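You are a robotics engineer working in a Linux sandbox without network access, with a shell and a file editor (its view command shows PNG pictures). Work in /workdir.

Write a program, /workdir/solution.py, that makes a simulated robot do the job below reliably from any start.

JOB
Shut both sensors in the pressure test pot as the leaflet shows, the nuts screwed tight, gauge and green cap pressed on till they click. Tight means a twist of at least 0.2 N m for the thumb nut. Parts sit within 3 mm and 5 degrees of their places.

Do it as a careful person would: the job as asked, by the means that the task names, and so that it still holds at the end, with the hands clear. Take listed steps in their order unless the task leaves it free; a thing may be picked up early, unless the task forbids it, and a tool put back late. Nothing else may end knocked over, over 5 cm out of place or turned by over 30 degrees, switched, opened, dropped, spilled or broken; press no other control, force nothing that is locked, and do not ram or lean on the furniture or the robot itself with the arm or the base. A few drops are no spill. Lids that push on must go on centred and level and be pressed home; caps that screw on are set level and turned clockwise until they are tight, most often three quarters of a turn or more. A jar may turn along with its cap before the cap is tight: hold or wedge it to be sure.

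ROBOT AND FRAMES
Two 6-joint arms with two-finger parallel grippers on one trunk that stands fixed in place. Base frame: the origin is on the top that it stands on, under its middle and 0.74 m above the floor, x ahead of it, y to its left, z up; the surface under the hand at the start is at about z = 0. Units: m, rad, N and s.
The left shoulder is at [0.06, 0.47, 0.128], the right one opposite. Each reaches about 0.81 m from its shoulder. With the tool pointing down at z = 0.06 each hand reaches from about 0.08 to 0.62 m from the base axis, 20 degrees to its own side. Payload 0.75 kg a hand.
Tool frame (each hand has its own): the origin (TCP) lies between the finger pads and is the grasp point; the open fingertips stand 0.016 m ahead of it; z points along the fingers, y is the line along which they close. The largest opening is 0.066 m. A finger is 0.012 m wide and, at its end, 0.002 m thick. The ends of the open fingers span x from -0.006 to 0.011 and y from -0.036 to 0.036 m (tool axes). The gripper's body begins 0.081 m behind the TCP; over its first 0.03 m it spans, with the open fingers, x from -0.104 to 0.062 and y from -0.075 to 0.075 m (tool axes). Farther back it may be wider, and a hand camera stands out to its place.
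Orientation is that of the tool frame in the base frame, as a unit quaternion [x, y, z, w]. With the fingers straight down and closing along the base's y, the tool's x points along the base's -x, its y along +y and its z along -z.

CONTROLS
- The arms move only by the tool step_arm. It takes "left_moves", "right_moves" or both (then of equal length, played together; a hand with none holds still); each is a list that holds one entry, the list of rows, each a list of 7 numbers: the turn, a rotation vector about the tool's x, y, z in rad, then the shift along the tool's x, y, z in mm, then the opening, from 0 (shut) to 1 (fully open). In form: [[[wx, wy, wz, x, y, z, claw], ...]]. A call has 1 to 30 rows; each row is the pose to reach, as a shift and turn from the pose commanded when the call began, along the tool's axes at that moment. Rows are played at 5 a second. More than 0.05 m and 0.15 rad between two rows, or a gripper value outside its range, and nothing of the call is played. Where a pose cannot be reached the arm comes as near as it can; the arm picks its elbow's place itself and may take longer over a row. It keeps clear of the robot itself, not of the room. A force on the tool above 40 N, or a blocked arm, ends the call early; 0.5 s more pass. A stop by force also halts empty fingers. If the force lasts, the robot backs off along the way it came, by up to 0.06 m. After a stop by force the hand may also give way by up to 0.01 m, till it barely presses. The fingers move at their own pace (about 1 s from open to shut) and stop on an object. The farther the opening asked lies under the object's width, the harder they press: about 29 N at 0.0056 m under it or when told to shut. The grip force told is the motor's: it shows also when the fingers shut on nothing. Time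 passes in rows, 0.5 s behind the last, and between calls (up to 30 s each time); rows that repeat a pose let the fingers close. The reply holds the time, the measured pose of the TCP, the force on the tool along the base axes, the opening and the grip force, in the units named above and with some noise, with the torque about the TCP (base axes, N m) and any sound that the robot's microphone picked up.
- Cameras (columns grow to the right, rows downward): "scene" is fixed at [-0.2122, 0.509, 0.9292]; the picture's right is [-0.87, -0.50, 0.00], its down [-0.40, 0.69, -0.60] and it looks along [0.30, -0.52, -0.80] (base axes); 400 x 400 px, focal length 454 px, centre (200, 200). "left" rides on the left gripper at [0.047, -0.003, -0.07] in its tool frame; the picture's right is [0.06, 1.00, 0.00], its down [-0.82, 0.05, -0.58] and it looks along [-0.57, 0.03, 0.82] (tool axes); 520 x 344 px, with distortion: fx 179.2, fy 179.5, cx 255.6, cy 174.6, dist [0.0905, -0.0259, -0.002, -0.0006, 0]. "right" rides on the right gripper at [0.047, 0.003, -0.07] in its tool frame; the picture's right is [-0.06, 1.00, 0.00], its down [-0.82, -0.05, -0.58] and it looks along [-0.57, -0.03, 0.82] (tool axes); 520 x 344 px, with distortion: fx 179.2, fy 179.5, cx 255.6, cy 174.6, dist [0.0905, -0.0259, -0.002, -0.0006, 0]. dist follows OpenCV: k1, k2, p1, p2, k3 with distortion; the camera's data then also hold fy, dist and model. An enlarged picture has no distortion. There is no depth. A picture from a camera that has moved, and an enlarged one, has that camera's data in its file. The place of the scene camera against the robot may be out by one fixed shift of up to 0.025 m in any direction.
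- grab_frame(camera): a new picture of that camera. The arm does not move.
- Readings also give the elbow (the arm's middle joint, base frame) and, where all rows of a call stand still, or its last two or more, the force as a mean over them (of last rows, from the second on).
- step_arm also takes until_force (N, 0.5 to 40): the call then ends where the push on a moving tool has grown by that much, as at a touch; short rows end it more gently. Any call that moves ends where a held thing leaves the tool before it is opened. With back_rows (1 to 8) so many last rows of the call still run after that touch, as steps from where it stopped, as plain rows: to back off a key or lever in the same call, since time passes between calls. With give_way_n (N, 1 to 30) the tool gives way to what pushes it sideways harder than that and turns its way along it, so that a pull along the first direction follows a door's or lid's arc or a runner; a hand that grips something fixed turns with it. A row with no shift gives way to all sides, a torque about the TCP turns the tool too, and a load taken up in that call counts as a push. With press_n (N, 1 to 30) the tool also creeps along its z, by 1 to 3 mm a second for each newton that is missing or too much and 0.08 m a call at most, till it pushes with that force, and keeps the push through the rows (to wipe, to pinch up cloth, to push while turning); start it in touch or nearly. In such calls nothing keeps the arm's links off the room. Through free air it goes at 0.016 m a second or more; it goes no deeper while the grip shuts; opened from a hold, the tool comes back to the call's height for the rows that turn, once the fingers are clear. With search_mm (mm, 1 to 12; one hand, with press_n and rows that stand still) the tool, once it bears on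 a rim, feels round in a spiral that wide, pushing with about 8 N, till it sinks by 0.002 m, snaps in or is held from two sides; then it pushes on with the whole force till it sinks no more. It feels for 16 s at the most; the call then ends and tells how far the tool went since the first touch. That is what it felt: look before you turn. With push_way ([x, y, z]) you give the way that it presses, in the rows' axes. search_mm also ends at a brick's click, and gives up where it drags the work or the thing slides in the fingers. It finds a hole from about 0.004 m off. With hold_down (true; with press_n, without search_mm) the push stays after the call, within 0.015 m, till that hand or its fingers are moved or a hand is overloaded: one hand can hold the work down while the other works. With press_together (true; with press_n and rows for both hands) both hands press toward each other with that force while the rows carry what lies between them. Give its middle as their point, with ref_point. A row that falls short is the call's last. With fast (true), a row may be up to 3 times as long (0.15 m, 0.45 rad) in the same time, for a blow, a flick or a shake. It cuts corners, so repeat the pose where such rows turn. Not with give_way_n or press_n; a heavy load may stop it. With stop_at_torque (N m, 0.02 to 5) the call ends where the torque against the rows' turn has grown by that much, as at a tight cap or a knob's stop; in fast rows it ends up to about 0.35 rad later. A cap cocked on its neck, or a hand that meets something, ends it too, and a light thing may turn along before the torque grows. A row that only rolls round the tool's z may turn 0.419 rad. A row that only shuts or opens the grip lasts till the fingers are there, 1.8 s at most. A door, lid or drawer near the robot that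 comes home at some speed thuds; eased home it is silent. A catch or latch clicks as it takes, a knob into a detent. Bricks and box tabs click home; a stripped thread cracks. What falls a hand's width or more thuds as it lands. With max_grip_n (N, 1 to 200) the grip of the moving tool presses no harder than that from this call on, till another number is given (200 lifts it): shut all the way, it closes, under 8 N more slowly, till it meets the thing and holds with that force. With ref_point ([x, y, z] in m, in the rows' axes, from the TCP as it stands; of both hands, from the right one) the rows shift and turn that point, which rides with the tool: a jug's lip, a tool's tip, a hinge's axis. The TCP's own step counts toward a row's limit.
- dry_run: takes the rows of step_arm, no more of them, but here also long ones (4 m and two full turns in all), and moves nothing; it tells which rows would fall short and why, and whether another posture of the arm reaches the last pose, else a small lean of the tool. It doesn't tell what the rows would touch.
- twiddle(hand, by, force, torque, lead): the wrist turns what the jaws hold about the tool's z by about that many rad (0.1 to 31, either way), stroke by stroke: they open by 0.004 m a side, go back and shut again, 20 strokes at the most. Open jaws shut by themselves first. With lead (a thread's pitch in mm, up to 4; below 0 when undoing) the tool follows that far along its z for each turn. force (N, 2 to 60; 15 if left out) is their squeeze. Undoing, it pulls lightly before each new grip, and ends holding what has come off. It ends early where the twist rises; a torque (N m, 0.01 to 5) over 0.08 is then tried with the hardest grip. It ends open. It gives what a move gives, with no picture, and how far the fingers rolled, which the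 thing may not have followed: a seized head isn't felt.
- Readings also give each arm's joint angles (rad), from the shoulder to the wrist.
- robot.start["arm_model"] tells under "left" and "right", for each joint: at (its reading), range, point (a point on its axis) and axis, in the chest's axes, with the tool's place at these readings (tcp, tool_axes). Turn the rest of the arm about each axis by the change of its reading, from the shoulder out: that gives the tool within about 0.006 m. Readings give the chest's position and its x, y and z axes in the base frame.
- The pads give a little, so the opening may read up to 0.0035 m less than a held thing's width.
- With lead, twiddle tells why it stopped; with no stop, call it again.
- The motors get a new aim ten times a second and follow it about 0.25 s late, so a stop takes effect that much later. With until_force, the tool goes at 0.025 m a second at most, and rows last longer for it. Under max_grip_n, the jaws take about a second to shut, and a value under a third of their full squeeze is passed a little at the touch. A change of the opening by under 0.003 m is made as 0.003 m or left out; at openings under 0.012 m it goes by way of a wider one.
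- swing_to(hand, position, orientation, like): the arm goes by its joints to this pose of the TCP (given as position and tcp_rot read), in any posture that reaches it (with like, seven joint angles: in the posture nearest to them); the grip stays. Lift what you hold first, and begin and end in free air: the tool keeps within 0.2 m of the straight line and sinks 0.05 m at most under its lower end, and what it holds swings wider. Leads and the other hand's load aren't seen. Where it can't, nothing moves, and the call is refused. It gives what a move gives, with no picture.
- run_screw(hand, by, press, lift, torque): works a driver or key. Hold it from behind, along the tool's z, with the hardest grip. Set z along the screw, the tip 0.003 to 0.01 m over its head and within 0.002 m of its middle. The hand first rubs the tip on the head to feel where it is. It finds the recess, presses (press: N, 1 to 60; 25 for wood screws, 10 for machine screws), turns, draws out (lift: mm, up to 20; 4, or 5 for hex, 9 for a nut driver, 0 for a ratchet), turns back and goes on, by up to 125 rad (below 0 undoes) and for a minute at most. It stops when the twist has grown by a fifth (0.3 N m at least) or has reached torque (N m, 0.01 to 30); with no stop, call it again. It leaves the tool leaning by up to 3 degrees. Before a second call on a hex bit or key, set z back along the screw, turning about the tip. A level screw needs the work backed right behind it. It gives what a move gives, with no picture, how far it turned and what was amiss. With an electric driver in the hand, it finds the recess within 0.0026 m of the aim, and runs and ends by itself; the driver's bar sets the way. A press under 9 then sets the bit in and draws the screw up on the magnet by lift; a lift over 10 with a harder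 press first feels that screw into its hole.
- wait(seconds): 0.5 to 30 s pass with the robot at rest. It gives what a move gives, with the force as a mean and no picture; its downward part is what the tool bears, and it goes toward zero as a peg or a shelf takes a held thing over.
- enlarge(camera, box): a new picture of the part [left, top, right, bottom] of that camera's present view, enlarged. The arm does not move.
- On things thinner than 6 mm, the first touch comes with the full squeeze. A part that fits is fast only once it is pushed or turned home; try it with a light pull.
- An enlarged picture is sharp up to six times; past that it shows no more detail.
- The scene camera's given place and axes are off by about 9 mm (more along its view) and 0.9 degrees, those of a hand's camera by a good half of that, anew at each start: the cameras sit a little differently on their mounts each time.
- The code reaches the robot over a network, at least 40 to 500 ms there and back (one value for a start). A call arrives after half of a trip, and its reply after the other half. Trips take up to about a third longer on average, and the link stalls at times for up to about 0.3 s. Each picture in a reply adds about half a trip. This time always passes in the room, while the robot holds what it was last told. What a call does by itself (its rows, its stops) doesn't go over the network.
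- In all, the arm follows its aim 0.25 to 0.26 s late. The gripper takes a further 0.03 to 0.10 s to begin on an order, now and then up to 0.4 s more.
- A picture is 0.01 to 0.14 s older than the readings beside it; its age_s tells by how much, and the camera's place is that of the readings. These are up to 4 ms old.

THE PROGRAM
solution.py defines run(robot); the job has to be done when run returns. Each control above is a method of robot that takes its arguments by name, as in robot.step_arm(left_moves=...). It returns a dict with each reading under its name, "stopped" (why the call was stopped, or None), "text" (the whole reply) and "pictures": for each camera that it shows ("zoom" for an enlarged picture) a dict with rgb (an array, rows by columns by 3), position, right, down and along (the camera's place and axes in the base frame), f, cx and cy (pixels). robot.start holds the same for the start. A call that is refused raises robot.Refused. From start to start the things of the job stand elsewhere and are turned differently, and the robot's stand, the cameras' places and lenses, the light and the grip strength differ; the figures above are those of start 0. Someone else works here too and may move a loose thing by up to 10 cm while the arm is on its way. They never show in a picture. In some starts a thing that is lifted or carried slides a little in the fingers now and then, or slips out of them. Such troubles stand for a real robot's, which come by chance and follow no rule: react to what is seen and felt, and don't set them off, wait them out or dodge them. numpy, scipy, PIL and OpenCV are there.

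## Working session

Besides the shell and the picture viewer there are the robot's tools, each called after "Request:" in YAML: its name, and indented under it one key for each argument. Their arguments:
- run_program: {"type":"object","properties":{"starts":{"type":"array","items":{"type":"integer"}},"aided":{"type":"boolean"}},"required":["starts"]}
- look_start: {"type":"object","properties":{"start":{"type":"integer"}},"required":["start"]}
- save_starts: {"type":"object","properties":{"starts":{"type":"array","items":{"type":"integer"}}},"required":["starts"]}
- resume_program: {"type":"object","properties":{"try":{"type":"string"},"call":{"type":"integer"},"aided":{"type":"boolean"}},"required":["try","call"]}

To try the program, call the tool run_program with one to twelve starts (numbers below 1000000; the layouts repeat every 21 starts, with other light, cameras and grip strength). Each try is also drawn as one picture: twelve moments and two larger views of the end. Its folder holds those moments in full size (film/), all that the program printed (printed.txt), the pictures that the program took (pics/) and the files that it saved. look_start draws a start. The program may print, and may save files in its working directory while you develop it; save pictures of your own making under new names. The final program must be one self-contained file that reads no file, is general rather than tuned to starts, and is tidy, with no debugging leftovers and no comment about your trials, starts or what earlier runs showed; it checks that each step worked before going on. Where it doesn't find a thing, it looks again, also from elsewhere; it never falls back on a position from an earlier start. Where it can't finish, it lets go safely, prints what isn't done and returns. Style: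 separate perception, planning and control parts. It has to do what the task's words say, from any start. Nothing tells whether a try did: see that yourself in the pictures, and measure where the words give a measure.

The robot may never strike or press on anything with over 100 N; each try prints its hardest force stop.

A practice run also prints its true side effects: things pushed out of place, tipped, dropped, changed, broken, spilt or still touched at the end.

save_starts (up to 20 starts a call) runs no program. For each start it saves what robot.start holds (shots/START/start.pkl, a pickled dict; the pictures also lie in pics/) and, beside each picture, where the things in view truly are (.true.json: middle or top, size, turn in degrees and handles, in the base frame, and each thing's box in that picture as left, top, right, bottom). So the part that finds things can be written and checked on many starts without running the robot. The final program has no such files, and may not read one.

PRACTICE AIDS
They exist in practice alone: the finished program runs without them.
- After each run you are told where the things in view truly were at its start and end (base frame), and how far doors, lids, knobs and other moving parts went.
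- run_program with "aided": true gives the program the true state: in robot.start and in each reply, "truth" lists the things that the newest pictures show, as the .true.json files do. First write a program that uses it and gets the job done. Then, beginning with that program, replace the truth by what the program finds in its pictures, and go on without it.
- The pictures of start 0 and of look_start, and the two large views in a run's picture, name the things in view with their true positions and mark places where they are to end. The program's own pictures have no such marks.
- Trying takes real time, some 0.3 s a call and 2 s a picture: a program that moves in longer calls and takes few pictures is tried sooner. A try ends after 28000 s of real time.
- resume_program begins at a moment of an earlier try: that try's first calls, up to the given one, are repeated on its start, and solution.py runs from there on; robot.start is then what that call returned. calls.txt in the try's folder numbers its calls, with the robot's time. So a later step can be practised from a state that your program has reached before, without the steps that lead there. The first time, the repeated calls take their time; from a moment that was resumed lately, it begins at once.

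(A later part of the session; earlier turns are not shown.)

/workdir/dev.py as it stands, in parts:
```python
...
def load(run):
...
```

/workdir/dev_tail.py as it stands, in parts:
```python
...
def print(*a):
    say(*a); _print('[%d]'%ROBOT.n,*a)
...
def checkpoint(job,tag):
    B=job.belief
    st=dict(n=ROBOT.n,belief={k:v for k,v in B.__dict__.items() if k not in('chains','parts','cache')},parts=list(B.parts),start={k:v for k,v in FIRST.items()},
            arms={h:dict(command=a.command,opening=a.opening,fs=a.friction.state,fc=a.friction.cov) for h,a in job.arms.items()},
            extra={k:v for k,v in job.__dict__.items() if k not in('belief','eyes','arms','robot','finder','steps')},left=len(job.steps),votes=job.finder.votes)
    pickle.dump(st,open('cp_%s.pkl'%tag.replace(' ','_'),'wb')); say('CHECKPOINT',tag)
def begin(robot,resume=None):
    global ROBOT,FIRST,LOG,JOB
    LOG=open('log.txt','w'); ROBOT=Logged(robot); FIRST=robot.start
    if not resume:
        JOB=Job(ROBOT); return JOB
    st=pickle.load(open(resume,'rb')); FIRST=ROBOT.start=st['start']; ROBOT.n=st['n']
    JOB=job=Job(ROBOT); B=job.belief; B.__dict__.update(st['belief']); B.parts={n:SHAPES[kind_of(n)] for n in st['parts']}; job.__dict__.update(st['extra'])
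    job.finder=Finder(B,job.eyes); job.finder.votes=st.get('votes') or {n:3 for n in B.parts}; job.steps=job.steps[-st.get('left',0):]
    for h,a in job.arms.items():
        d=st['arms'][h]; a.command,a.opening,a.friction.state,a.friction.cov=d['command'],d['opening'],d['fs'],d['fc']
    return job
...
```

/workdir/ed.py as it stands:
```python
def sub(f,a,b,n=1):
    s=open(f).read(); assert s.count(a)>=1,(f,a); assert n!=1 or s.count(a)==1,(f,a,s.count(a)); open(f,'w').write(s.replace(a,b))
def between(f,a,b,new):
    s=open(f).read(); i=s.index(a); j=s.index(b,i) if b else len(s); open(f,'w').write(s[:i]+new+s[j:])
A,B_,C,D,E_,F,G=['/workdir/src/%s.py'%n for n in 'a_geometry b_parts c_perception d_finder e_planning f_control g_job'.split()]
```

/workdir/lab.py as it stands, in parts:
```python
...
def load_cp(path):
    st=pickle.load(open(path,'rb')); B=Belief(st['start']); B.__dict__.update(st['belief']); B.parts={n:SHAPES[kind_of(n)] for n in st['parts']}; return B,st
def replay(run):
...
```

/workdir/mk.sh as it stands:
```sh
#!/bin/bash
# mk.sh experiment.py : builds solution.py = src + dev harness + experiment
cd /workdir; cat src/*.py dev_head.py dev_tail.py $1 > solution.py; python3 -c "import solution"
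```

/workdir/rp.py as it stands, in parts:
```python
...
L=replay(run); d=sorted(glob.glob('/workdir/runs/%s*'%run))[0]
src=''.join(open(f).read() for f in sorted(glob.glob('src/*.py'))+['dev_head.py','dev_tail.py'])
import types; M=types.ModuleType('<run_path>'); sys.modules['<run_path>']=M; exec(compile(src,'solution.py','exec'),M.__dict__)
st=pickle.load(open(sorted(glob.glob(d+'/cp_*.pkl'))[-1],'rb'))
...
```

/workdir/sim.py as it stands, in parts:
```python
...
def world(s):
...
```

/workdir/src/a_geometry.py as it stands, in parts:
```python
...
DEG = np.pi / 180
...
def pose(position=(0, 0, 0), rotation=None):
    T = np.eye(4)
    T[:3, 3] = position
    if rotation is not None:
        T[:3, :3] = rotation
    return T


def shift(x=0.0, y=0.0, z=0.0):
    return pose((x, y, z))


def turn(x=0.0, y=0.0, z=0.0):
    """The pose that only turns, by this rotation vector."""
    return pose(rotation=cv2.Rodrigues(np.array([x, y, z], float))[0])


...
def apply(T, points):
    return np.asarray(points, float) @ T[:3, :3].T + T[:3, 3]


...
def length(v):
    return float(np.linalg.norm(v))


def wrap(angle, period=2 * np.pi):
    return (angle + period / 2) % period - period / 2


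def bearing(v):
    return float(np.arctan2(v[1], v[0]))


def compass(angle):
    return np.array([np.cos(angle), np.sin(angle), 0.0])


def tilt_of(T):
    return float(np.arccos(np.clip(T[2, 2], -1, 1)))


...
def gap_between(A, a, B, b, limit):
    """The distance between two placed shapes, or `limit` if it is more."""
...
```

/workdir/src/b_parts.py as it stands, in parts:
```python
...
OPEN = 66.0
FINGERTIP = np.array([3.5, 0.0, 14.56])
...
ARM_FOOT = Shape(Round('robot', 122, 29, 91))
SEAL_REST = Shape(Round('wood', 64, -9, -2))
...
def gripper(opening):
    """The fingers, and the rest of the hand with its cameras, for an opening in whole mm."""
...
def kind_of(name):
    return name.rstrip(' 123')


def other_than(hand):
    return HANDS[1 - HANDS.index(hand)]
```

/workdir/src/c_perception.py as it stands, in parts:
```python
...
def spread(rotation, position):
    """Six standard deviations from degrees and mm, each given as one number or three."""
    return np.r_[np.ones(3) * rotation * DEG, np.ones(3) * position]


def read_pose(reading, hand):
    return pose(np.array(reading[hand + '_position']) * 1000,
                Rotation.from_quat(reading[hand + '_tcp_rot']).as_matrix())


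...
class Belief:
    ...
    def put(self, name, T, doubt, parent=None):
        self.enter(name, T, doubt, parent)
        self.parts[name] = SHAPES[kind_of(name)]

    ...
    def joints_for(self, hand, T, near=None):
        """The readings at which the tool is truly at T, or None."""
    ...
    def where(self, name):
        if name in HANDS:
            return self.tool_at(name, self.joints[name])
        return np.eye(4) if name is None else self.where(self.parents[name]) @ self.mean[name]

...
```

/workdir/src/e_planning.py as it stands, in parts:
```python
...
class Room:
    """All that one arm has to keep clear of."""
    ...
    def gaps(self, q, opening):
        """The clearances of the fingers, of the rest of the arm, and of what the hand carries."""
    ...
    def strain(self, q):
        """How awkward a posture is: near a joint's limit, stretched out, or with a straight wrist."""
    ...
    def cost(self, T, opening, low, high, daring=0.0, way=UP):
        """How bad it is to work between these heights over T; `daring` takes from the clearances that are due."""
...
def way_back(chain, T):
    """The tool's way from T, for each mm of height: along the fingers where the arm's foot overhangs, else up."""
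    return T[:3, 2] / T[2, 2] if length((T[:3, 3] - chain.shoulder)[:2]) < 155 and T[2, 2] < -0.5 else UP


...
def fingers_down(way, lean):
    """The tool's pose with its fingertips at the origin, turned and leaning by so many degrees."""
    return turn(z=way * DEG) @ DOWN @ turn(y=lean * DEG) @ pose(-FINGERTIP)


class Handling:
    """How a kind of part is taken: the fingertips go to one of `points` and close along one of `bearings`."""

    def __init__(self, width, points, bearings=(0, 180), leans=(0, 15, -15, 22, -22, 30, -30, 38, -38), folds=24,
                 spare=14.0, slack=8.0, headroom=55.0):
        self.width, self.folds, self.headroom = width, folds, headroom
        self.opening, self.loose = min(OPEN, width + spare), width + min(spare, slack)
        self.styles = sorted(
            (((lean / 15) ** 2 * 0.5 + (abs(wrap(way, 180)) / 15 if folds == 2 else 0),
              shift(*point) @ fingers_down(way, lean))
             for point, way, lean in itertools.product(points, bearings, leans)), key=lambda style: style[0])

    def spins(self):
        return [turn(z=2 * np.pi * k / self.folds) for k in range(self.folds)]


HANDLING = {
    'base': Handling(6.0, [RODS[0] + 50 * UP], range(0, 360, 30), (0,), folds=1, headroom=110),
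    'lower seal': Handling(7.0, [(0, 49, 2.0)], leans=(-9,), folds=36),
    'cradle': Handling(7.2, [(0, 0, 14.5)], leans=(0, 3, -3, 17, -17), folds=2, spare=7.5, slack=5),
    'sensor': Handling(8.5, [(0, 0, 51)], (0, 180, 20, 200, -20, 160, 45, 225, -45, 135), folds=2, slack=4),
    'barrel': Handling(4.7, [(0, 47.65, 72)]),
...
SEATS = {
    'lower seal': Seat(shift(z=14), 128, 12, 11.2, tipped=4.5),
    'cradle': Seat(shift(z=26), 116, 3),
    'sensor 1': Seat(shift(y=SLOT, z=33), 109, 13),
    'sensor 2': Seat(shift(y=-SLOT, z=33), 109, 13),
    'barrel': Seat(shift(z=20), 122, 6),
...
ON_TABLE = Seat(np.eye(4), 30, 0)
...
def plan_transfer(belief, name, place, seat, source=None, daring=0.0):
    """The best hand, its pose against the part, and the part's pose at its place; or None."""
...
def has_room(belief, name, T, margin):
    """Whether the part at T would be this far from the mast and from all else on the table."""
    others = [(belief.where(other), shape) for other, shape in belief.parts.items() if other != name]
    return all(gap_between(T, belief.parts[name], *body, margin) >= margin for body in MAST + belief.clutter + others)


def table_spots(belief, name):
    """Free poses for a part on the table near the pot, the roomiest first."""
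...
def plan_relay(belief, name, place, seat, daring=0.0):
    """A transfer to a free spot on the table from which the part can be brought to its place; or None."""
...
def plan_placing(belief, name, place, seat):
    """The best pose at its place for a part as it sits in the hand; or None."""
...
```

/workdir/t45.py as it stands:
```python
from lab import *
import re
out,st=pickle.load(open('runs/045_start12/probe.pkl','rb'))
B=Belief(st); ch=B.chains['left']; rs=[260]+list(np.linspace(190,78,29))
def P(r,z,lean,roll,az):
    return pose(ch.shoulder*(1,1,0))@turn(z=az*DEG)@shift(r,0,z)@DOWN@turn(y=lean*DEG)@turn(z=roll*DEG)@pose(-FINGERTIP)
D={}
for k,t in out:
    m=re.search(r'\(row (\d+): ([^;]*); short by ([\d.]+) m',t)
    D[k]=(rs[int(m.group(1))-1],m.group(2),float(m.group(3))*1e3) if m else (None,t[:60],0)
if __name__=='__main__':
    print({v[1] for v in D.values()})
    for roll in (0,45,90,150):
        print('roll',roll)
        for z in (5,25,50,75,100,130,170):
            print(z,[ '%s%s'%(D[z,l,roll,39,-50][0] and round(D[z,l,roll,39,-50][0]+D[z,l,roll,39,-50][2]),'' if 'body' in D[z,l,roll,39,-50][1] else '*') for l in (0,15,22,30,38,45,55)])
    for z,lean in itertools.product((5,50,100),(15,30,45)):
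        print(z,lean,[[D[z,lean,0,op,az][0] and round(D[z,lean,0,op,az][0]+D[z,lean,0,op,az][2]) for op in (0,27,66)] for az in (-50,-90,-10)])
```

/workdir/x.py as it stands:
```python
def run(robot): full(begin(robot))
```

```bash
cd /workdir && time ( (python3 sim.py 0 1 2 3 4 5 6 7 8 9 > v/s1.txt 2>&1 &  python3 sim.py 10 11 12 13 14 15 16 17 18 19 > v/s2.txt 2>&1; wait) ); cat v/s1.txt v/s2.txt
```

```text
0 lol:l/10/0.0+5.4 cre:l/3/0.0+4.8 se1:r/0/0.0+0.9 se2:r/0/0.0+2.1 bal:l/15/0.0+0.1 upl:l/0/0.4+0.0 lid:r/0/0.0+0.0 nu1:r/15/0.0+0.0 [4.9] nu2:r/30/0.1+0.0 [5.4] nu3:r/0/0.0+0.0 [5.4] gae:r/0/0.0+0.2 cap:r/25/0.2+2.8
1 lol:l/10/0.0+5.4 cradle:NONE/relay None/3.3s se1:r/15/0.0+1.2 se2:r/0/0.0+2.4 bal:l/0/0.0+0.3 upl:l/0/0.4+0.0 lid:r/15/0.0+0.1 nu1:r/15/0.0+0.5 [3.4] nu2:r/15/0.0+0.4 [5.4] nu3:r/0/0.0+0.0 [5.4] gae:r/15/0.0+0.1 cap:r/30/0.0+1.5
2 lol:l/10/0.0+5.4 cre:l/3/4.2+4.8 se1:r/15/0.0+1.2 se2:r/0/0.0+2.1 bal:l/0/0.0+0.3 upl:l/0/0.4+0.0 lid:r/0/0.0+0.3 nu1:r/22/0.2+0.0 [3.8] nu2:r/30/1.3+0.0 [5.4] nu3:r/0/0.0+0.0 [5.4] gae:r/15/0.0+0.0 cap:r/30/2.0+2.3
3 drag 15 right lol:l/10/0.0+5.4 cradle:NONE/relay ('left', array([135., 280.]))/0.8s se1:r/0/0.0+1.1 se2:r/0/0.0+2.1 bal:l/0/0.0+0.4 upl:l/0/0.4+0.0 lid:r/0/0.0+0.2 nu1:r/22/0.9+0.0 [4.2] nu2:r/22/0.0+0.0 [5.4] nu3:r/0/0.0+0.0 [5.4] gae:r/15/0.0+0.0 cap:r/25/0.2+2.8
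4 lol:l/10/0.0+5.4 cradle:NONE/relay None/3.3s se1:r/15/0.0+1.2 se2:r/0/0.0+2.3 bal:l/0/0.0+0.5 upl:l/0/0.4+0.0 lid:r/15/0.0+0.0 nu1:r/15/0.0+0.2 [2.8] nu2:r/15/0.0+0.2 [5.4] [5.4] gae:r/15/0.0+0.0 cap:r/30/0.4+0.0
5 lol:l/10/0.0+5.4 cre:l/3/0.0+4.8 se1:r/15/0.0+1.2 se2:r/0/0.0+2.1 bal:l/15/0.0+0.1 upl:l/0/0.4+0.0 lid:r/15/0.0+0.0 nu1:r/30/2.4+0.0 [4.0] nu2:r/15/0.0+0.4 [5.4] nu3:r/22/0.0+0.0 [5.4] gae:r/15/0.0+0.0 cap:r/30/0.0+1.2
6 drag 19 left lol:l/10/0.0+5.4 cradle:NONE/relay ('left', array([345., 245.]))/0.9s se1:r/15/0.0+1.2 se2:r/0/0.0+2.7 bal:l/0/0.0+0.0 upl:l/0/0.4+0.0 lid:r/15/0.0+0.0 nu1:r/22/0.0+0.0 [4.6] nu2:r/22/0.0+0.0 [5.4] nu3:r/0/0.0+0.0 [5.4] gae:r/15/0.0+0.0 cap:r/20/1.0+3.5
7 lol:l/10/0.0+5.4 cre:l/3/3.9+4.8 se1:r/15/0.0+1.6 se2:r/15/0.0+3.3 bal:l/0/0.0+0.0 upl:l/0/0.4+0.0 lid:r/15/0.0+0.4 nu1:r/22/0.0+0.4 [5.4] nu2:r/22/0.1+0.5 [5.4] nu3:r/0/0.0+0.1 [5.3] gae:r/22/0.0+0.1 cap:r/30/0.7+1.0
8 lol:r/10/0.0+5.4 cre:r/3/0.9+4.8 se1:l/0/0.0+0.9 se2:l/0/0.0+2.1 bal:r/0/0.0+0.0 upl:r/0/0.4+0.0 lid:l/0/0.0+0.1 nu1:l/0/0.0+0.1 [3.9] nu2:l/15/0.0+0.0 [5.4] [5.4] gae:l/0/0.0+0.4 cap:l/30/0.0+0.0
9 lol:l/10/0.0+5.4 cre:l/3/2.4+5.5 se1:r/0/0.0+0.9 se2:r/0/0.0+2.1 bal:l/22/0.0+0.3 upl:l/10/0.4+0.1 lid:r/0/0.0+0.0 nu1:r/30/0.3+0.0 [5.4] nu2:r/22/0.0+0.0 [5.3] nu3:r/0/0.0+0.0 [5.4] gae:r/0/0.0+0.0 cap:r/20/0.6+3.5
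10 lol:l/10/0.0+5.4 cre:l/3/4.2+4.8 se1:r/15/0.0+1.2 se2:r/0/0.1+3.4 bal:l/0/0.0+0.0 upl:l/0/0.4+0.0 lid:r/15/0.0+0.0 nu1:r/15/0.0+0.1 [4.6] nu2:r/30/0.0+0.0 [5.4] nu3:r/0/0.0+0.0 [5.4] gae:r/15/0.0+0.1 cap:r/25/0.0+2.0
11 drag 35 right lol:l/10/0.0+5.4 cradle:NONE/relay None/2.4s se1:r/0/0.0+1.4 se2:r/0/0.0+2.1 bal:l/0/0.0+0.3 upl:l/0/0.4+0.0 lid:r/0/0.0+0.3 nu1:r/15/0.0+0.0 [4.2] nu2:r/22/0.0+0.0 [5.4] nu3:r/38/1.3+0.0 [5.4] gae:r/15/0.0+0.0 cap:r/25/1.4+2.7
12 lol:r/10/0.0+5.4 cre:r/3/2.0+4.8 se1:l/0/0.0+0.9 se2:l/0/0.0+2.1 bal:r/0/0.0+0.0 upl:r/0/0.4+0.0 lid:l/0/0.0+0.1 nut 1:NONE/relay None/13.9s [3.9] nu2:l/30/0.5+0.0 [5.4] nu3:l/0/0.0+0.0 [5.4] gae:l/15/0.0+0.0 cap:l/30/0.0+1.0
13 lol:l/10/0.0+5.4 cre:l/3/4.2+5.0 se1:r/0/0.0+0.9 se2:r/0/0.0+2.1 bal:l/15/0.0+0.4 upl:l/0/0.4+0.1 lid:r/0/0.0+0.0 nu1:r/15/0.0+0.0 [5.4] nu2:r/0/0.0+0.0 [5.4] nu3:r/30/0.9+0.0 [5.4] gae:r/0/0.2+0.0 cap:r/25/0.2+2.0
14 lol:l/10/0.0+5.4 cre:l/3/0.0+4.8 se1:r/0/0.0+1.4 se2:r/0/0.0+2.1 bal:l/0/0.0+0.3 upl:l/0/0.4+0.0 lid:r/0/0.0+0.3 nu1:r/15/0.0+0.0 [4.2] nu2:r/30/3.6+0.0 [5.4] nu3:r/0/0.0+0.0 [5.4] gae:r/15/0.0+0.0 cap:r/25/0.2+2.7
15 drag 35 left lol:l/10/0.0+5.4 cradle:NONE/relay None/4.6s se1:r/15/0.0+1.2 se2:r/0/0.0+2.8 bal:l/0/0.0+0.0 upl:l/0/0.4+0.0 lid:r/15/0.0+0.0 nu1:r/22/0.0+0.0 [4.8] nu2:r/22/0.0+0.0 [5.4] nu3:r/0/0.0+0.0 [5.4] gae:r/15/0.0+0.0 cap:r/20/0.8+3.5
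16 lol:r/10/0.0+5.4 cre:r/3/2.2+4.8 se1:l/0/0.0+0.9 se2:l/0/0.0+2.1 bal:r/0/0.0+0.1 upl:r/0/0.4+0.0 lid:l/0/0.0+0.0 nu1:l/15/0.2+0.0 [3.7] nu2:l/22/0.7+0.0 [5.4] nu3:l/22/0.6+0.0 [5.4] gae:l/0/0.0+0.0 cap:l/30/0.0+0.0
17 drag 20 right lol:l/10/0.0+5.4 cradle:NONE/relay ('left', array([345., 245.]))/1.4s se1:r/0/0.0+0.9 se2:r/0/0.0+2.1 bal:l/15/0.0+0.1 upl:l/0/0.4+0.0 lid:r/0/0.0+0.0 nu1:r/38/0.3+0.0 [5.0] nu2:r/15/0.0+0.0 [5.4] nu3:r/0/0.0+0.0 [5.4] gae:r/0/0.0+0.3 cap:r/25/0.2+2.8
18 lol:r/10/0.0+5.4 cre:r/3/4.8+4.8 se1:l/0/0.0+0.9 se2:l/0/0.0+2.1 bal:r/0/0.0+0.0 upl:r/0/0.4+0.0 lid:l/0/0.0+0.0 nu1:l/0/0.0+0.0 [3.6] nu2:l/38/0.3+0.0 [5.4] nu3:l/30/0.2+0.0 [5.4] gae:l/0/0.0+0.2 cap:l/30/0.0+0.3
19 lol:l/10/0.0+5.4 cradle:NONE/relay ('left', array([345., 245.]))/0.8s se1:r/15/0.0+1.2 se2:r/0/0.0+2.1 bal:l/0/0.0+0.3 upl:l/0/0.4+0.0 lid:r/15/0.0+0.0 nu1:r/22/2.2+0.0 [3.4] nu2:r/22/0.0+0.0 [5.4] nu3:r/0/0.0+0.0 [5.4] gae:r/15/0.0+0.0 cap:r/30/0.0+0.9
real	2m59.959s
user	5m41.409s
sys	0m0.139s
```

```bash
cd /workdir && cat > t47.py <<'E'
from sim import *
def show(s,name,hand='left'):
    B=world(s); H=HANDLING[kind_of(name)]; R=Room(B,hand,ignore=(name,other_than(hand))); S=B.where(name)
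    print(s,name,S[:2,3],'r',length((S[:3,3]-R.chain.shoulder)[:2]))
    rows=[]
    for aw,style in H.styles:
        for spin in H.spins():
            T=S@spin@style; way=way_back(R.chain,T); o=[]
            for h in (0,55):
                q=B.joints_for(hand,pose(h*way)@T)
                if q is None: break
                o.append((R.gaps(q,H.opening)[:2],R.strain(q),q))
            if len(o)==2: rows.append((min(min(a[0][0],a[0][1]-3) for a in o),(np.pi-tilt_of(T))/DEG,o))
    for m,l,o in sorted(rows,key=lambda r:-r[0])[:5]: print('  %.1f lean %.0f'%(m,l),[(a[0],round(a[1],1)) for a in o],o[0][2])
    print(R.chain.limits.T)
show(12,'nut 1')
for s in (1,4,11,15): show(s,'cradle')
E
python3 t47.py
```

```text
12 nut 1 [129. 369.] r 122.51469299639128
  2.9 lean 38 [(array([ 2.87, 12.1 ]), inf), (array([39.9, 40. ]), inf)] [ 1.02  0.07  2.47 -0.03  1.27  3.11]
  1.1 lean 38 [(array([ 1.1 , 10.13]), inf), (array([38.41, 40.  ]), inf)] [ 0.88  0.07  2.47  0.05  1.26 -3.09]
  0.2 lean 38 [(array([0.17, 7.93]), 0.0), (array([34.24, 40.  ]), 0.0)] [ 1.16  0.09  2.46 -0.11  1.25 -0.1 ]
  -0.1 lean 30 [(array([-0.09,  3.64]), inf), (array([27.78, 40.  ]), inf)] [ 1.01 -0.05  2.54 -0.03  1.18  3.11]
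  -1.5 lean 30 [(array([-1.5 ,  1.61]), inf), (array([26.34, 40.  ]), inf)] [ 0.89 -0.05  2.54  0.05  1.17 -3.08]
[[-3.05 -1.82  0.03 -3.05 -1.83 -3.05]
 [ 3.05  1.22  3.11  3.05  2.2   3.05]]
1 cradle [ 75. 338.] r 132.82702486489637
  -4.6 lean 17 [(array([ 3.37, -1.62]), 0.0), (array([19.56, 40.  ]), 0.0)] [ 1.56 -0.24  2.61 -0.07  1.06 -0.16]
  -4.6 lean 17 [(array([ 3.37, -1.62]), 0.0), (array([19.56, 40.  ]), 0.0)] [ 1.56 -0.24  2.61 -0.07  1.06 -0.16]
  -9.7 lean 17 [(array([-3.67, -6.72]), inf), (array([17.  , 35.35]), inf)] [ 1.55 -0.27  2.63 -0.07  1.07  2.97]
  -9.7 lean 17 [(array([-3.67, -6.72]), inf), (array([17.  , 35.35]), inf)] [ 1.55 -0.27  2.63 -0.07  1.07  2.97]
  -18.7 lean 3 [(array([ -8.82, -15.69]), 0.5), (array([ 1.04, 19.07]), 0.0)] [ 1.49 -0.46  2.74 -0.02  0.92 -0.26]
[[-3.05 -1.82  0.03 -3.05 -1.83 -3.05]
 [ 3.05  1.22  3.11  3.05  2.2   3.05]]
4 cradle [ 98. 344.] r 131.63438000765606
  -3.1 lean 17 [(array([ 3.26, -0.11]), 0.0), (array([19.41, 40.  ]), 0.0)] [ 1.35 -0.24  2.61 -0.05  1.07 -0.12]
  -3.1 lean 17 [(array([ 3.26, -0.11]), 0.0), (array([19.41, 40.  ]), 0.0)] [ 1.35 -0.24  2.61 -0.05  1.07 -0.12]
  -9.7 lean 17 [(array([-2.19, -6.72]), inf), (array([17.5 , 35.13]), inf)] [ 1.35 -0.27  2.63 -0.05  1.08  3.02]
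  -9.7 lean 17 [(array([-2.19, -6.72]), inf), (array([17.5 , 35.13]), inf)] [ 1.35 -0.27  2.63 -0.05  1.08  3.02]
  -17.2 lean 3 [(array([ -7.35, -14.19]), 0.5), (array([ 1.56, 17.59]), 0.0)] [ 1.3  -0.47  2.74 -0.01  0.92 -0.19]
[[-3.05 -1.82  0.03 -3.05 -1.83 -3.05]
 [ 3.05  1.22  3.11  3.05  2.2   3.05]]
11 cradle [ 80. 334.] r 137.53614095716875
  -0.3 lean 17 [(array([11.47,  2.68]), 0.0), (array([27.3, 40. ]), 0.0)] [ 1.41 -0.21  2.59  0.01  1.07  0.02]
  -0.3 lean 17 [(array([11.47,  2.68]), 0.0), (array([27.3, 40. ]), 0.0)] [ 1.41 -0.21  2.59  0.01  1.07  0.02]
  -2.9 lean 17 [(array([7.15, 0.08]), inf), (array([25.93, 40.  ]), inf)] [ 1.41 -0.24  2.6   0.01  1.08 -3.12]
  -2.9 lean 17 [(array([7.15, 0.08]), inf), (array([25.93, 40.  ]), inf)] [ 1.41 -0.24  2.6   0.01  1.08 -3.12]
  -7.9 lean 3 [(array([ 2.08, -4.9 ]), 0.4), (array([ 9.94, 24.41]), 0.0)] [ 1.42 -0.44  2.73  0.    0.91  0.04]
[[-3.05 -1.82  0.03 -3.05 -1.83 -3.05]
 [ 3.05  1.22  3.11  3.05  2.2   3.05]]
15 cradle [ 43. 329.] r 141.90990099355292
  -2.0 lean 17 [(array([7.54, 0.95]), 0.0), (array([24.81, 40.  ]), 0.0)] [ 1.53 -0.22  2.59  0.11  1.05  0.27]
  -2.0 lean 17 [(array([7.54, 0.95]), 0.0), (array([24.81, 40.  ]), 0.0)] [ 1.53 -0.22  2.59  0.11  1.05  0.27]
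  -6.7 lean 17 [(array([-1.42, -3.67]), 1.5), (array([21.48, 40.  ]), 1.5)] [ 1.54 -0.25  2.61  0.12  1.06 -2.86]
  -6.7 lean 17 [(array([-1.42, -3.67]), 1.5), (array([21.48, 40.  ]), 1.5)] [ 1.54 -0.25  2.61  0.12  1.06 -2.86]
  -16.6 lean 3 [(array([ -6.  , -13.58]), 0.4), (array([ 6.58, 31.02]), 0.0)] [ 1.64 -0.43  2.72  0.03  0.9   0.44]
[[-3.05 -1.82  0.03 -3.05 -1.83 -3.05]
 [ 3.05  1.22  3.11  3.05  2.2   3.05]]
```

```bash
cd /workdir && cat > t46.py <<'E'
from t45 import *
foot=pose(ch.shoulder*(1,1,0)),ARM_FOOT
for roll,az in ((0,-50),(45,-50),(90,-50),(150,-50)):
  print('roll',roll)
  for z in (5,25,50,75):
    print(z,['%.0f/%.0f'%tuple(gap_between(P(D[k][0]+D[k][2],z,l,roll,az),s,*foot,40) for s in gripper(66)) for l in (0,15,22,30,38,45,55) for k in [(z,l,roll,39,az)]])
for az in(-90,-10): print(az,['%.0f/%.0f'%tuple(gap_between(P(D[k][0]+D[k][2],z,l,0,az),s,*foot,40) for s in gripper(66)) for z in (5,50) for l in (15,30,45) for k in [(z,l,0,66,az)]])
L=pickle.load(open('runs/044_start12/log.pkl','rb'))
for n,k,kw,r in L:
    if n in (555,557,558,570,573,588,600) and 'left_position' in r:
        T=read_pose(r,'left'); print(n,['%.1f'%gap_between(T,s,*foot,40) for s in gripper(round(r['left_gripper_width']*1e3))],['%.1f'%gap_between(T,s,*foot,40) for s in gripper(66)])
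E
python3 t46.py
```

```text
roll 0
5 ['3/-5', '-2/-5', '-4/-4', '-4/0', '-4/4', '-4/7', '-5/8']
25 ['-1/-7', '-3/-4', '-3/1', '-3/7', '-2/14', '-3/20', '-3/29']
50 ['-4/14', '-2/16', '-2/18', '-2/20', '-1/24', '-0/28', '-0/33']
75 ['-5/39', '-2/40', '-2/40', '-2/40', '-1/40', '-0/40', '-0/40']
roll 45
5 ['-6/-14', '-9/-15', '-10/-14', '-10/-10', '-10/-5', '-8/3', '-9/13']
25 ['-9/-11', '-14/-4', '-10/-1', '-9/4', '-10/9', '-9/15', '-9/22']
50 ['-11/14', '-12/20', '-10/23', '-9/26', '-10/29', '-9/32', '-9/35']
75 ['-11/39', '-6/40', '-7/40', '-5/40', '-2/38', '-1/36', '-1/37']
roll 90
5 ['-6/-7', '-8/-10', '-6/-9', '-5/-3', '-5/4', '-4/12', '-4/25']
25 ['-6/-10', '-5/0', '-6/4', '-4/10', '-5/17', '-5/22', '-4/30']
50 ['-7/14', '-6/24', '-6/27', '-4/32', '-5/36', '-5/40', '-4/40']
75 ['-6/39', '-5/40', '-4/40', '-0/40', '-2/36', '-5/37', '-6/40']
roll 150
5 ['-1/-3', '-2/-4', '-3/-6', '-4/-3', '-3/3', '-2/10', '-4/19']
25 ['-4/-6', '-3/-2', '-3/1', '-2/6', '-2/12', '-1/18', '-1/27']
50 ['-5/14', '-4/21', '-4/23', '-2/27', '-2/31', '-1/34', '-1/38']
75 ['-5/39', '-3/40', '-3/40', '-2/40', '-5/40', '-5/40', '-3/40']
-90 ['-4/-8', '-5/-3', '-6/3', '-6/15', '-5/19', '-4/25']
-10 ['-3/-6', '-4/0', '-4/7', '-3/16', '-2/20', '-0/28']
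555 ['-1.0', '29.4'] ['-1.0', '29.4']
558 ['-3.1', '21.2'] ['-0.2', '22.2']
570 ['-0.9', '29.3'] ['-0.9', '29.3']
573 ['-3.4', '27.6'] ['-0.5', '28.4']
588 ['-3.7', '27.4'] ['-0.9', '28.4']
600 ['-2.2', '40.0'] ['-2.2', '40.0']
```

```bash
cd /workdir && cat > p2.py <<'E'
from ed import *
between(E_,"class Handling:","    def spins(",'''class Handling:
    """How a kind of part is taken: the fingertips go to one of `points`, best the first, and close along one of
    `bearings`. The part looks the same `folds` times in a turn."""

    def __init__(self, width, points, bearings=(0, 180), leans=(0, 15, -15, 22, -22, 30, -30, 38, -38, 43), folds=24,
                 spare=14.0, slack=8.0, headroom=55.0):
        self.width, self.folds, self.headroom = width, folds, headroom
        self.opening, self.loose = min(OPEN, width + spare), width + min(spare, slack)
        self.styles = sorted(
            (((lean / 15) ** 2 * 0.5 + (abs(wrap(way, 180)) / 15 if folds == 2 else 0)
              + length(np.subtract(point, points[0])) / 10, shift(*point) @ fingers_down(way, lean))
             for point, way, lean in itertools.product(points, bearings, leans)), key=lambda style: style[0])

''')
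sub(E_,"'cradle': Handling(7.2, [(0, 0, 14.5)], leans=(0, 3, -3, 17, -17), folds=2, spare=7.5, slack=5),","""'cradle': Handling(7.2, [(x, 0, 14.5) for x in (0, 7, 14, 21)], leans=(0, 3, -3, 8, -8, 17, -17), folds=2,
                       spare=7.5, slack=5),""")
E
python3 p2.py; cat > t48.py <<'E'
from sim import *
for s in map(int,sys.argv[2:]):
    B=world(s); name=sys.argv[1].replace('_',' '); seat=SEATS[name]
    for n in SEATS:
        if n==name: break
        B.put(n,SEATS[n].place,spread(1,1),'base')
    t=time.time(); p=plan_transfer(B,name,B.where('base')@seat.place,seat); tag='direct'
    if not p: p=plan_relay(B,name,B.where('base')@seat.place,seat); tag='relay'; seat=ON_TABLE
    if p:
        T=p[2]@p[1]; R=Room(B,p[0],ignore=(name,other_than(p[0]))); H=HANDLING[kind_of(name)]; S=B.where(name)@p[1]
        print(s,tag,p[0],'grip',apply(p[1],FINGERTIP),'lean %.0f'%((np.pi-tilt_of(T))/DEG),'to',p[2][:2,3],'cost %.1f %.1f'%(R.cost(S,H.opening,0,55,0,way_back(R.chain,S)),R.cost(T,H.loose,seat.lowest,seat.rise)),R.gaps(B.joints_for(p[0],S),H.opening)[:2],R.gaps(B.joints_for(p[0],shift(z=seat.lowest)@T),H.loose)[:2],'%.1fs'%(time.time()-t))
    else: print(s,None)
E
(python3 t48.py cradle 0 1 2 3 4 5 6 7 8 9 > v/s1.txt & python3 t48.py cradle 10 11 12 13 14 15 16 17 18 19 > v/s2.txt; wait); cat v/s1.txt v/s2.txt; python3 t48.py nut_1 12
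```

```text
0 direct left grip [ 0.   0.  14.5] lean 3 to [210. -22.] cost 0.0 4.8 [14.1  39.46] [14.6   5.33] 1.9s
1 relay left grip [21.   0.  14.5] lean 17 to [345. 280.] cost 0.4 0.1 [14.13 19.35] [14.63 21.68] 3.2s
2 direct left grip [-7.   0.  14.5] lean 3 to [220.99  -4.48] cost 2.1 4.8 [14.1  12.17] [14.6   5.21] 1.1s
3 relay left grip [ 7.   0.  14.5] lean 17 to [345. -70.] cost 0.1 6.6 [14.13 22.72] [14.63  3.05] 4.3s
4 relay left grip [21.   0.  14.5] lean 17 to [135. -70.] cost 0.2 3.4 [14.13 20.88] [14.63  9.  ] 8.4s
5 direct left grip [ 0.   0.  14.5] lean 3 to [249.62  -5.37] cost 0.0 4.8 [14.1  23.45] [14.6   5.33] 1.7s
6 relay left grip [21.   0.  14.5] lean 17 to [345.   0.] cost 0.0 0.4 [14.13 34.81] [14.63 19.1 ] 5.8s
7 direct left grip [-7.   0.  14.5] lean 3 to [222.82  51.35] cost 1.7 4.8 [14.1  13.27] [14.6   5.21] 1.3s
8 direct right grip [ 0.   0.  14.5] lean 3 to [158.45  -0.63] cost 0.9 4.8 [14.1  16.62] [14.6   5.33] 1.8s
9 direct left grip [ 0.   0.  14.5] lean 3 to [212.94 -60.31] cost 2.4 5.5 [14.1  11.13] [14.6   5.33] 1.1s
10 direct left grip [-7.   0.  14.5] lean 3 to [218.94  22.69] cost 3.4 4.8 [14.1   8.67] [14.6   5.21] 1.1s
11 relay left grip [21.   0.  14.5] lean 0 to [345.   0.] cost 2.8 2.3 [14.1  10.56] [14.6 40. ] 3.8s
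12 direct right grip [ 0.   0.  14.5] lean 3 to [154.08  -4.43] cost 2.0 4.8 [14.1  12.18] [14.6   5.33] 1.5s
13 direct left grip [-7.   0.  14.5] lean 3 to [191.85 -50.91] cost 2.6 5.6 [14.1  10.76] [14.6   5.21] 0.8s
14 direct left grip [ 0.   0.  14.5] lean 3 to [217.96  -3.05] cost 0.0 4.8 [14.1 26.1] [14.6   5.33] 1.6s
15 relay left grip [21.   0.  14.5] lean 8 to [345.   0.] cost 2.1 4.4 [14.11 11.83] [14.61 40.  ] 4.3s
16 direct right grip [ 0.   0.  14.5] lean 3 to [141.04  17.95] cost 2.2 4.8 [14.1  11.74] [14.6   5.33] 1.8s
17 relay left grip [14.   0.  14.5] lean 17 to [345.   0.] cost 0.0 0.0 [14.13 23.45] [14.63 40.  ] 4.7s
18 direct right grip [ 0.   0.  14.5] lean 3 to [140.     6.74] cost 4.8 4.8 [8.53 5.24] [14.6   5.33] 1.4s
19 relay left grip [ 7.   0.  14.5] lean 17 to [345. 245.] cost 0.7 0.0 [14.13 17.7 ] [14.63 40.  ] 3.5s
12 direct left grip [-0.  0.  5.] lean 43 to [92.42  2.05] cost 3.3 0.4 [ 2.25 10.65] [ 8.96 19.08] 1.4s
```

```bash
cd /workdir && cat > p3.py <<'E'
from ed import *
between(E_,"def table_spots(","def plan_placing(",'''def table_spots(belief, name, place, seat):
    """Free poses for a part on the table, from which it can be brought to its place: close by, or near the pot."""
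    T = belief.where(name)
    here = shift(*T[:2, 3]) @ turn(z=bearing(T[:3, 0]))
    close = [pose(far * compass(way * DEG)) @ here for far in (18, 28, 40) for way in range(0, 360, 30)]
    yaws = (0, 90, 45, 135) if HANDLING[kind_of(name)].folds == 2 else (0,)
    grid = sorted((shift(x, y) @ turn(z=yaw * DEG) for x in range(100, 380, 35) for y in range(-315, 350, 35)
                   for yaw in yaws), key=lambda spot: length(spot[:2, 3] - (220, 0)))
    for spots, margin in ((close, 8), (grid, 50), (grid, 20)):
        for spot in itertools.islice((spot for spot in spots if has_room(belief, name, spot, margin)), 24):
            if plan_transfer(belief, name, place, seat, spot):
                yield spot


def plan_relay(belief, name, place, seat, daring=0.0):
    """A transfer to a spot on the table from which the part can be brought to its place; or None."""
    spots = itertools.islice(table_spots(belief, name, place, seat), 8)
    return next(filter(None, (plan_transfer(belief, name, spot, ON_TABLE, daring=daring) for spot in spots)), None)


def plan_parking(belief, name, place, seat):
    """A pose on the table for a held part, from which it can be brought to its place; or None."""
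    poses = (plan_placing(belief, name, spot, ON_TABLE) for spot in table_spots(belief, name, place, seat))
    return next((T for T in poses if T is not None), None)


''')
E
python3 p3.py; (python3 t48.py cradle 1 3 4 6 > v/s1.txt & python3 t48.py cradle 11 15 17 19 > v/s2.txt; wait); cat v/s1.txt v/s2.txt
```

```text
1 relay left grip [21.   0.  14.5] lean 17 to [ 61.   313.75] cost 0.4 0.0 [14.13 19.35] [14.63 33.63] 14.2s
3 relay left grip [ 7.   0.  14.5] lean 17 to [ 29.41 313.  ] cost 0.1 0.0 [14.13 22.72] [14.63 27.9 ] 7.2s
4 relay left grip [21.   0.  14.5] lean 17 to [ 98. 316.] cost 0.2 0.0 [14.13 20.88] [14.63 35.37] 15.7s
6 relay left grip [ 7.   0.  14.5] lean 17 to [107. 307.] cost 0.1 0.1 [14.13 22.09] [14.63 22.72] 3.5s
11 relay left grip [21.   0.  14.5] lean 3 to [ 80. 316.] cost 2.5 2.0 [14.1  10.86] [14.6  12.39] 7.0s
15 relay left grip [21.   0.  14.5] lean 8 to [345.   0.] cost 2.1 4.4 [14.11 11.83] [14.61 40.  ] 20.5s
17 relay left grip [14.   0.  14.5] lean 17 to [345.   0.] cost 0.0 0.0 [14.13 23.45] [14.63 40.  ] 20.4s
19 relay left grip [ 7.   0.  14.5] lean 17 to [ 42.   315.41] cost 0.7 0.0 [14.13 17.7 ] [14.63 26.15] 6.1s
```

```bash
cd /workdir && sed -i 's/((close, 8), (grid, 50)/((close, 5), (grid, 50)/' src/e_planning.py && ./mk.sh x.py
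```

```text
(no output)
```

Request:
run_program:
  starts: [36,33,25,32]
  aided: true

```text
start 36: the program ran to its end; ended at 61 s after 25 calls; force stops 0; side effects: none; picture: runs/046_start36/film.png
truly, at the start (base frame, m): test pot base middle [0.161, 0.018, 0.065], turned -93.0 degrees; lower seal middle [0.058, 0.204, 0.012], turned -81.0 degrees; sensor cradle middle [0.043, 0.329, 0.01], turned -68.0 degrees; finished sensor middle [0.077, -0.162, 0.038], turned -58.0 degrees; finished sensor middle [0.106, -0.145, 0.038], turned -58.0 degrees; clear barrel middle [0.213, 0.346, 0.045], turned -81.0 degrees; upper seal middle [0.252, 0.181, 0.004], turned -104.0 degrees; pot lid middle [0.296, -0.19, 0.018], turned -92.0 degrees; thumb nut middle [0.024, -0.308, 0.008], turned -82.0 degrees; thumb nut middle [0.124, -0.322, 0.008], turned -60.0 degrees; thumb nut middle [0.237, -0.362, 0.008], turned -60.0 degrees; pressure gauge middle [0.131, -0.218, 0.027], turned -58.0 degrees; inlet cap middle [0.068, -0.322, 0.007], turned -92.0 degrees; safety goggles middle [0.6, 0.54, 0.037], turned -76.0 degrees; box of wood screws middle [0.64, -0.55, 0.026], turned -98.0 degrees; sensor holder middle [0.107, -0.179, 0.008], turned -58.0 degrees
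truly, at the end (base frame, m): test pot base middle [0.161, 0.018, 0.065], turned -93.0 degrees; lower seal middle [0.058, 0.204, 0.012], turned -81.0 degrees; sensor cradle middle [0.043, 0.329, 0.01], turned -68.0 degrees; finished sensor middle [0.077, -0.162, 0.038], turned -58.0 degrees; finished sensor middle [0.106, -0.145, 0.038], turned -58.0 degrees; clear barrel middle [0.213, 0.346, 0.045], turned -81.0 degrees; upper seal middle [0.252, 0.181, 0.004], turned -104.0 degrees; pot lid middle [0.296, -0.19, 0.018], turned -92.0 degrees; thumb nut middle [0.024, -0.308, 0.008], turned -82.0 degrees; thumb nut middle [0.124, -0.322, 0.008], turned -60.0 degrees; thumb nut middle [0.237, -0.362, 0.008], turned -60.0 degrees; pressure gauge middle [0.131, -0.218, 0.027], turned -58.0 degrees; inlet cap middle [0.068, -0.322, 0.007], turned -92.0 degrees; safety goggles middle [0.6, 0.54, 0.037], turned -76.0 degrees; box of wood screws middle [0.64, -0.55, 0.026], turned -98.0 degrees; sensor holder middle [0.107, -0.179, 0.008], turned -58.0 degrees
[21] Giving up: PicklingError("Can't pickle <class '<run_path>.Shape'>: import of module '<run_path>' failed")
[25] Not done: 22 steps from make room round the base

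start 33: the program ran to its end; ended at 64 s after 25 calls; force stops 0; side effects: none; picture: runs/046_start33/film.png
truly, at the start (base frame, m): test pot base middle [0.169, -0.006, 0.065], turned 84.0 degrees; lower seal middle [0.27, -0.204, 0.012], turned 95.0 degrees; sensor cradle middle [0.23, -0.368, 0.01], turned 98.0 degrees; finished sensor middle [0.284, 0.172, 0.038], turned 101.0 degrees; finished sensor middle [0.251, 0.165, 0.038], turned 101.0 degrees; clear barrel middle [0.089, -0.306, 0.045], turned 68.0 degrees; upper seal middle [0.063, -0.183, 0.004], turned 100.0 degrees; pot lid middle [0.099, 0.208, 0.018], turned 103.0 degrees; thumb nut middle [0.129, 0.369, 0.008], turned 74.0 degrees; thumb nut middle [0.082, 0.338, 0.008], turned 100.0 degrees; thumb nut middle [-0.029, 0.258, 0.008], turned 109.0 degrees; pressure gauge middle [0.252, 0.243, 0.027], turned 101.0 degrees; inlet cap middle [0.246, 0.345, 0.007], turned 80.0 degrees; seal rest middle [0.27, -0.204, 0.005], turned 95.0 degrees; sensor holder middle [0.261, 0.198, 0.008], turned 101.0 degrees
truly, at the end (base frame, m): test pot base middle [0.169, -0.006, 0.065], turned 84.0 degrees; lower seal middle [0.27, -0.204, 0.012], turned 95.0 degrees; sensor cradle middle [0.23, -0.368, 0.01], turned 98.0 degrees; finished sensor middle [0.284, 0.172, 0.038], turned 101.0 degrees; finished sensor middle [0.251, 0.165, 0.038], turned 101.0 degrees; clear barrel middle [0.089, -0.306, 0.045], turned 68.0 degrees; upper seal middle [0.063, -0.183, 0.004], turned 100.0 degrees; pot lid middle [0.099, 0.208, 0.018], turned 103.0 degrees; thumb nut middle [0.129, 0.369, 0.008], turned 74.0 degrees; thumb nut middle [0.082, 0.338, 0.008], turned 100.0 degrees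; thumb nut middle [-0.029, 0.258, 0.008], turned 109.0 degrees; pressure gauge middle [0.252, 0.243, 0.027], turned 101.0 degrees; inlet cap middle [0.246, 0.345, 0.007], turned 80.0 degrees; seal rest middle [0.27, -0.204, 0.005], turned 95.0 degrees; sensor holder middle [0.261, 0.198, 0.008], turned 101.0 degrees
[21] Giving up: PicklingError("Can't pickle <class '<run_path>.Shape'>: import of module '<run_path>' failed")
[25] Not done: 22 steps from make room round the base

start 25: the program ran to its end; ended at 66 s after 25 calls; force stops 0; side effects: none; picture: runs/046_start25/film.png
truly, at the start (base frame, m): test pot base middle [0.244, -0.001, 0.065], turned -84.0 degrees; lower seal middle [0.045, 0.173, 0.012], turned -80.0 degrees; sensor cradle middle [0.098, 0.344, 0.01], turned -86.0 degrees; finished sensor middle [0.034, -0.183, 0.038], turned -86.0 degrees; finished sensor middle [0.068, -0.18, 0.038], turned -86.0 degrees; clear barrel middle [0.249, 0.328, 0.045], turned -112.0 degrees; upper seal middle [0.274, 0.182, 0.004], turned -84.0 degrees; pot lid middle [0.207, -0.22, 0.018], turned -89.0 degrees; thumb nut middle [0.129, -0.368, 0.008], turned -107.0 degrees; thumb nut middle [0.209, -0.334, 0.008], turned -97.0 degrees; thumb nut middle [0.283, -0.345, 0.008], turned -101.0 degrees; pressure gauge middle [0.056, -0.257, 0.027], turned -86.0 degrees; safety goggles middle [0.6, 0.54, 0.037], turned -76.0 degrees; box of wood screws middle [0.64, -0.55, 0.026], turned -98.0 degrees; leaflet middle [0.492, -0.08, 0.133], turned -83.0 degrees
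truly, at the end (base frame, m): test pot base middle [0.244, -0.001, 0.065], turned -84.0 degrees; lower seal middle [0.045, 0.173, 0.012], turned -80.0 degrees; sensor cradle middle [0.098, 0.344, 0.01], turned -86.0 degrees; finished sensor middle [0.034, -0.183, 0.038], turned -86.0 degrees; finished sensor middle [0.068, -0.18, 0.038], turned -86.0 degrees; clear barrel middle [0.249, 0.328, 0.045], turned -112.0 degrees; upper seal middle [0.274, 0.182, 0.004], turned -84.0 degrees; pot lid middle [0.207, -0.22, 0.018], turned -89.0 degrees; thumb nut middle [0.129, -0.368, 0.008], turned -107.0 degrees; thumb nut middle [0.209, -0.334, 0.008], turned -97.0 degrees; thumb nut middle [0.283, -0.345, 0.008], turned -101.0 degrees; pressure gauge middle [0.056, -0.257, 0.027], turned -86.0 degrees; safety goggles middle [0.6, 0.54, 0.037], turned -76.0 degrees; box of wood screws middle [0.64, -0.55, 0.026], turned -98.0 degrees; leaflet middle [0.492, -0.08, 0.133], turned -83.0 degrees
[21] Giving up: PicklingError("Can't pickle <class '<run_path>.Shape'>: import of module '<run_path>' failed")
[25] Not done: 22 steps from make room round the base

start 32: the program ran to its end; ended at 66 s after 25 calls; force stops 0; side effects: none; picture: runs/046_start32/film.png
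truly, at the start (base frame, m): test pot base middle [0.167, -0.001, 0.065], turned -94.0 degrees; lower seal middle [0.065, 0.175, 0.012], turned -86.0 degrees; sensor cradle middle [0.08, 0.334, 0.01], turned -79.0 degrees; finished sensor middle [0.09, -0.149, 0.038], turned -119.0 degrees; finished sensor middle [0.12, -0.165, 0.038], turned -119.0 degrees; clear barrel middle [0.214, 0.304, 0.045], turned -93.0 degrees; upper seal middle [0.246, 0.171, 0.004], turned -84.0 degrees; pot lid middle [0.296, -0.209, 0.018], turned -91.0 degrees; thumb nut middle [0.126, -0.303, 0.008], turned -126.0 degrees; thumb nut middle [0.185, -0.352, 0.008], turned -84.0 degrees; thumb nut middle [0.127, -0.369, 0.008], turned -88.0 degrees; pressure gauge middle [0.069, -0.224, 0.027], turned -119.0 degrees; inlet cap middle [0.012, -0.308, 0.007], turned -97.0 degrees; safety goggles middle [0.6, 0.54, 0.037], turned -76.0 degrees; sensor holder middle [0.091, -0.183, 0.008], turned -119.0 degrees; box of wood screws middle [0.64, -0.55, 0.026], turned -98.0 degrees
truly, at the end (base frame, m): test pot base middle [0.167, -0.001, 0.065], turned -94.0 degrees; lower seal middle [0.065, 0.175, 0.012], turned -86.0 degrees; sensor cradle middle [0.08, 0.334, 0.01], turned -79.0 degrees; finished sensor middle [0.09, -0.149, 0.038], turned -119.0 degrees; finished sensor middle [0.12, -0.165, 0.038], turned -119.0 degrees; clear barrel middle [0.214, 0.304, 0.045], turned -93.0 degrees; upper seal middle [0.246, 0.171, 0.004], turned -84.0 degrees; pot lid middle [0.296, -0.209, 0.018], turned -91.0 degrees; thumb nut middle [0.126, -0.303, 0.008], turned -126.0 degrees; thumb nut middle [0.185, -0.352, 0.008], turned -84.0 degrees; thumb nut middle [0.127, -0.369, 0.008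], turned -88.0 degrees; pressure gauge middle [0.069, -0.224, 0.027], turned -119.0 degrees; inlet cap middle [0.012, -0.308, 0.007], turned -97.0 degrees; safety goggles middle [0.6, 0.54, 0.037], turned -76.0 degrees; sensor holder middle [0.091, -0.183, 0.008], turned -119.0 degrees; box of wood screws middle [0.64, -0.55, 0.026], turned -98.0 degrees
[21] Giving up: PicklingError("Can't pickle <class '<run_path>.Shape'>: import of module '<run_path>' failed")
[25] Not done: 22 steps from make room round the base
```

```bash
cd /workdir && python3 - <<'E'
from ed import *
sub('dev_tail.py',"if k not in('chains','parts','cache')},parts=list(B.parts),","if k not in('chains','parts','cache','clutter')},clutter=[T for T,_ in B.clutter],parts=list(B.parts),")
sub('dev_tail.py',"job.__dict__.update(st['extra'])","job.__dict__.update(st['extra']); B.clutter=[(T,SEAL_REST) for T in st.get('clutter',[])]")
sub('lab.py',"for n in st['parts']}; return B,st","for n in st['parts']}; B.clutter=[(T,SEAL_REST) for T in st.get('clutter',[])]; return B,st")
E
./mk.sh x.py; python3 rp.py 044_start3 45 2>&1 | tail -5
```

```text
diverged at 46: step_arm
```

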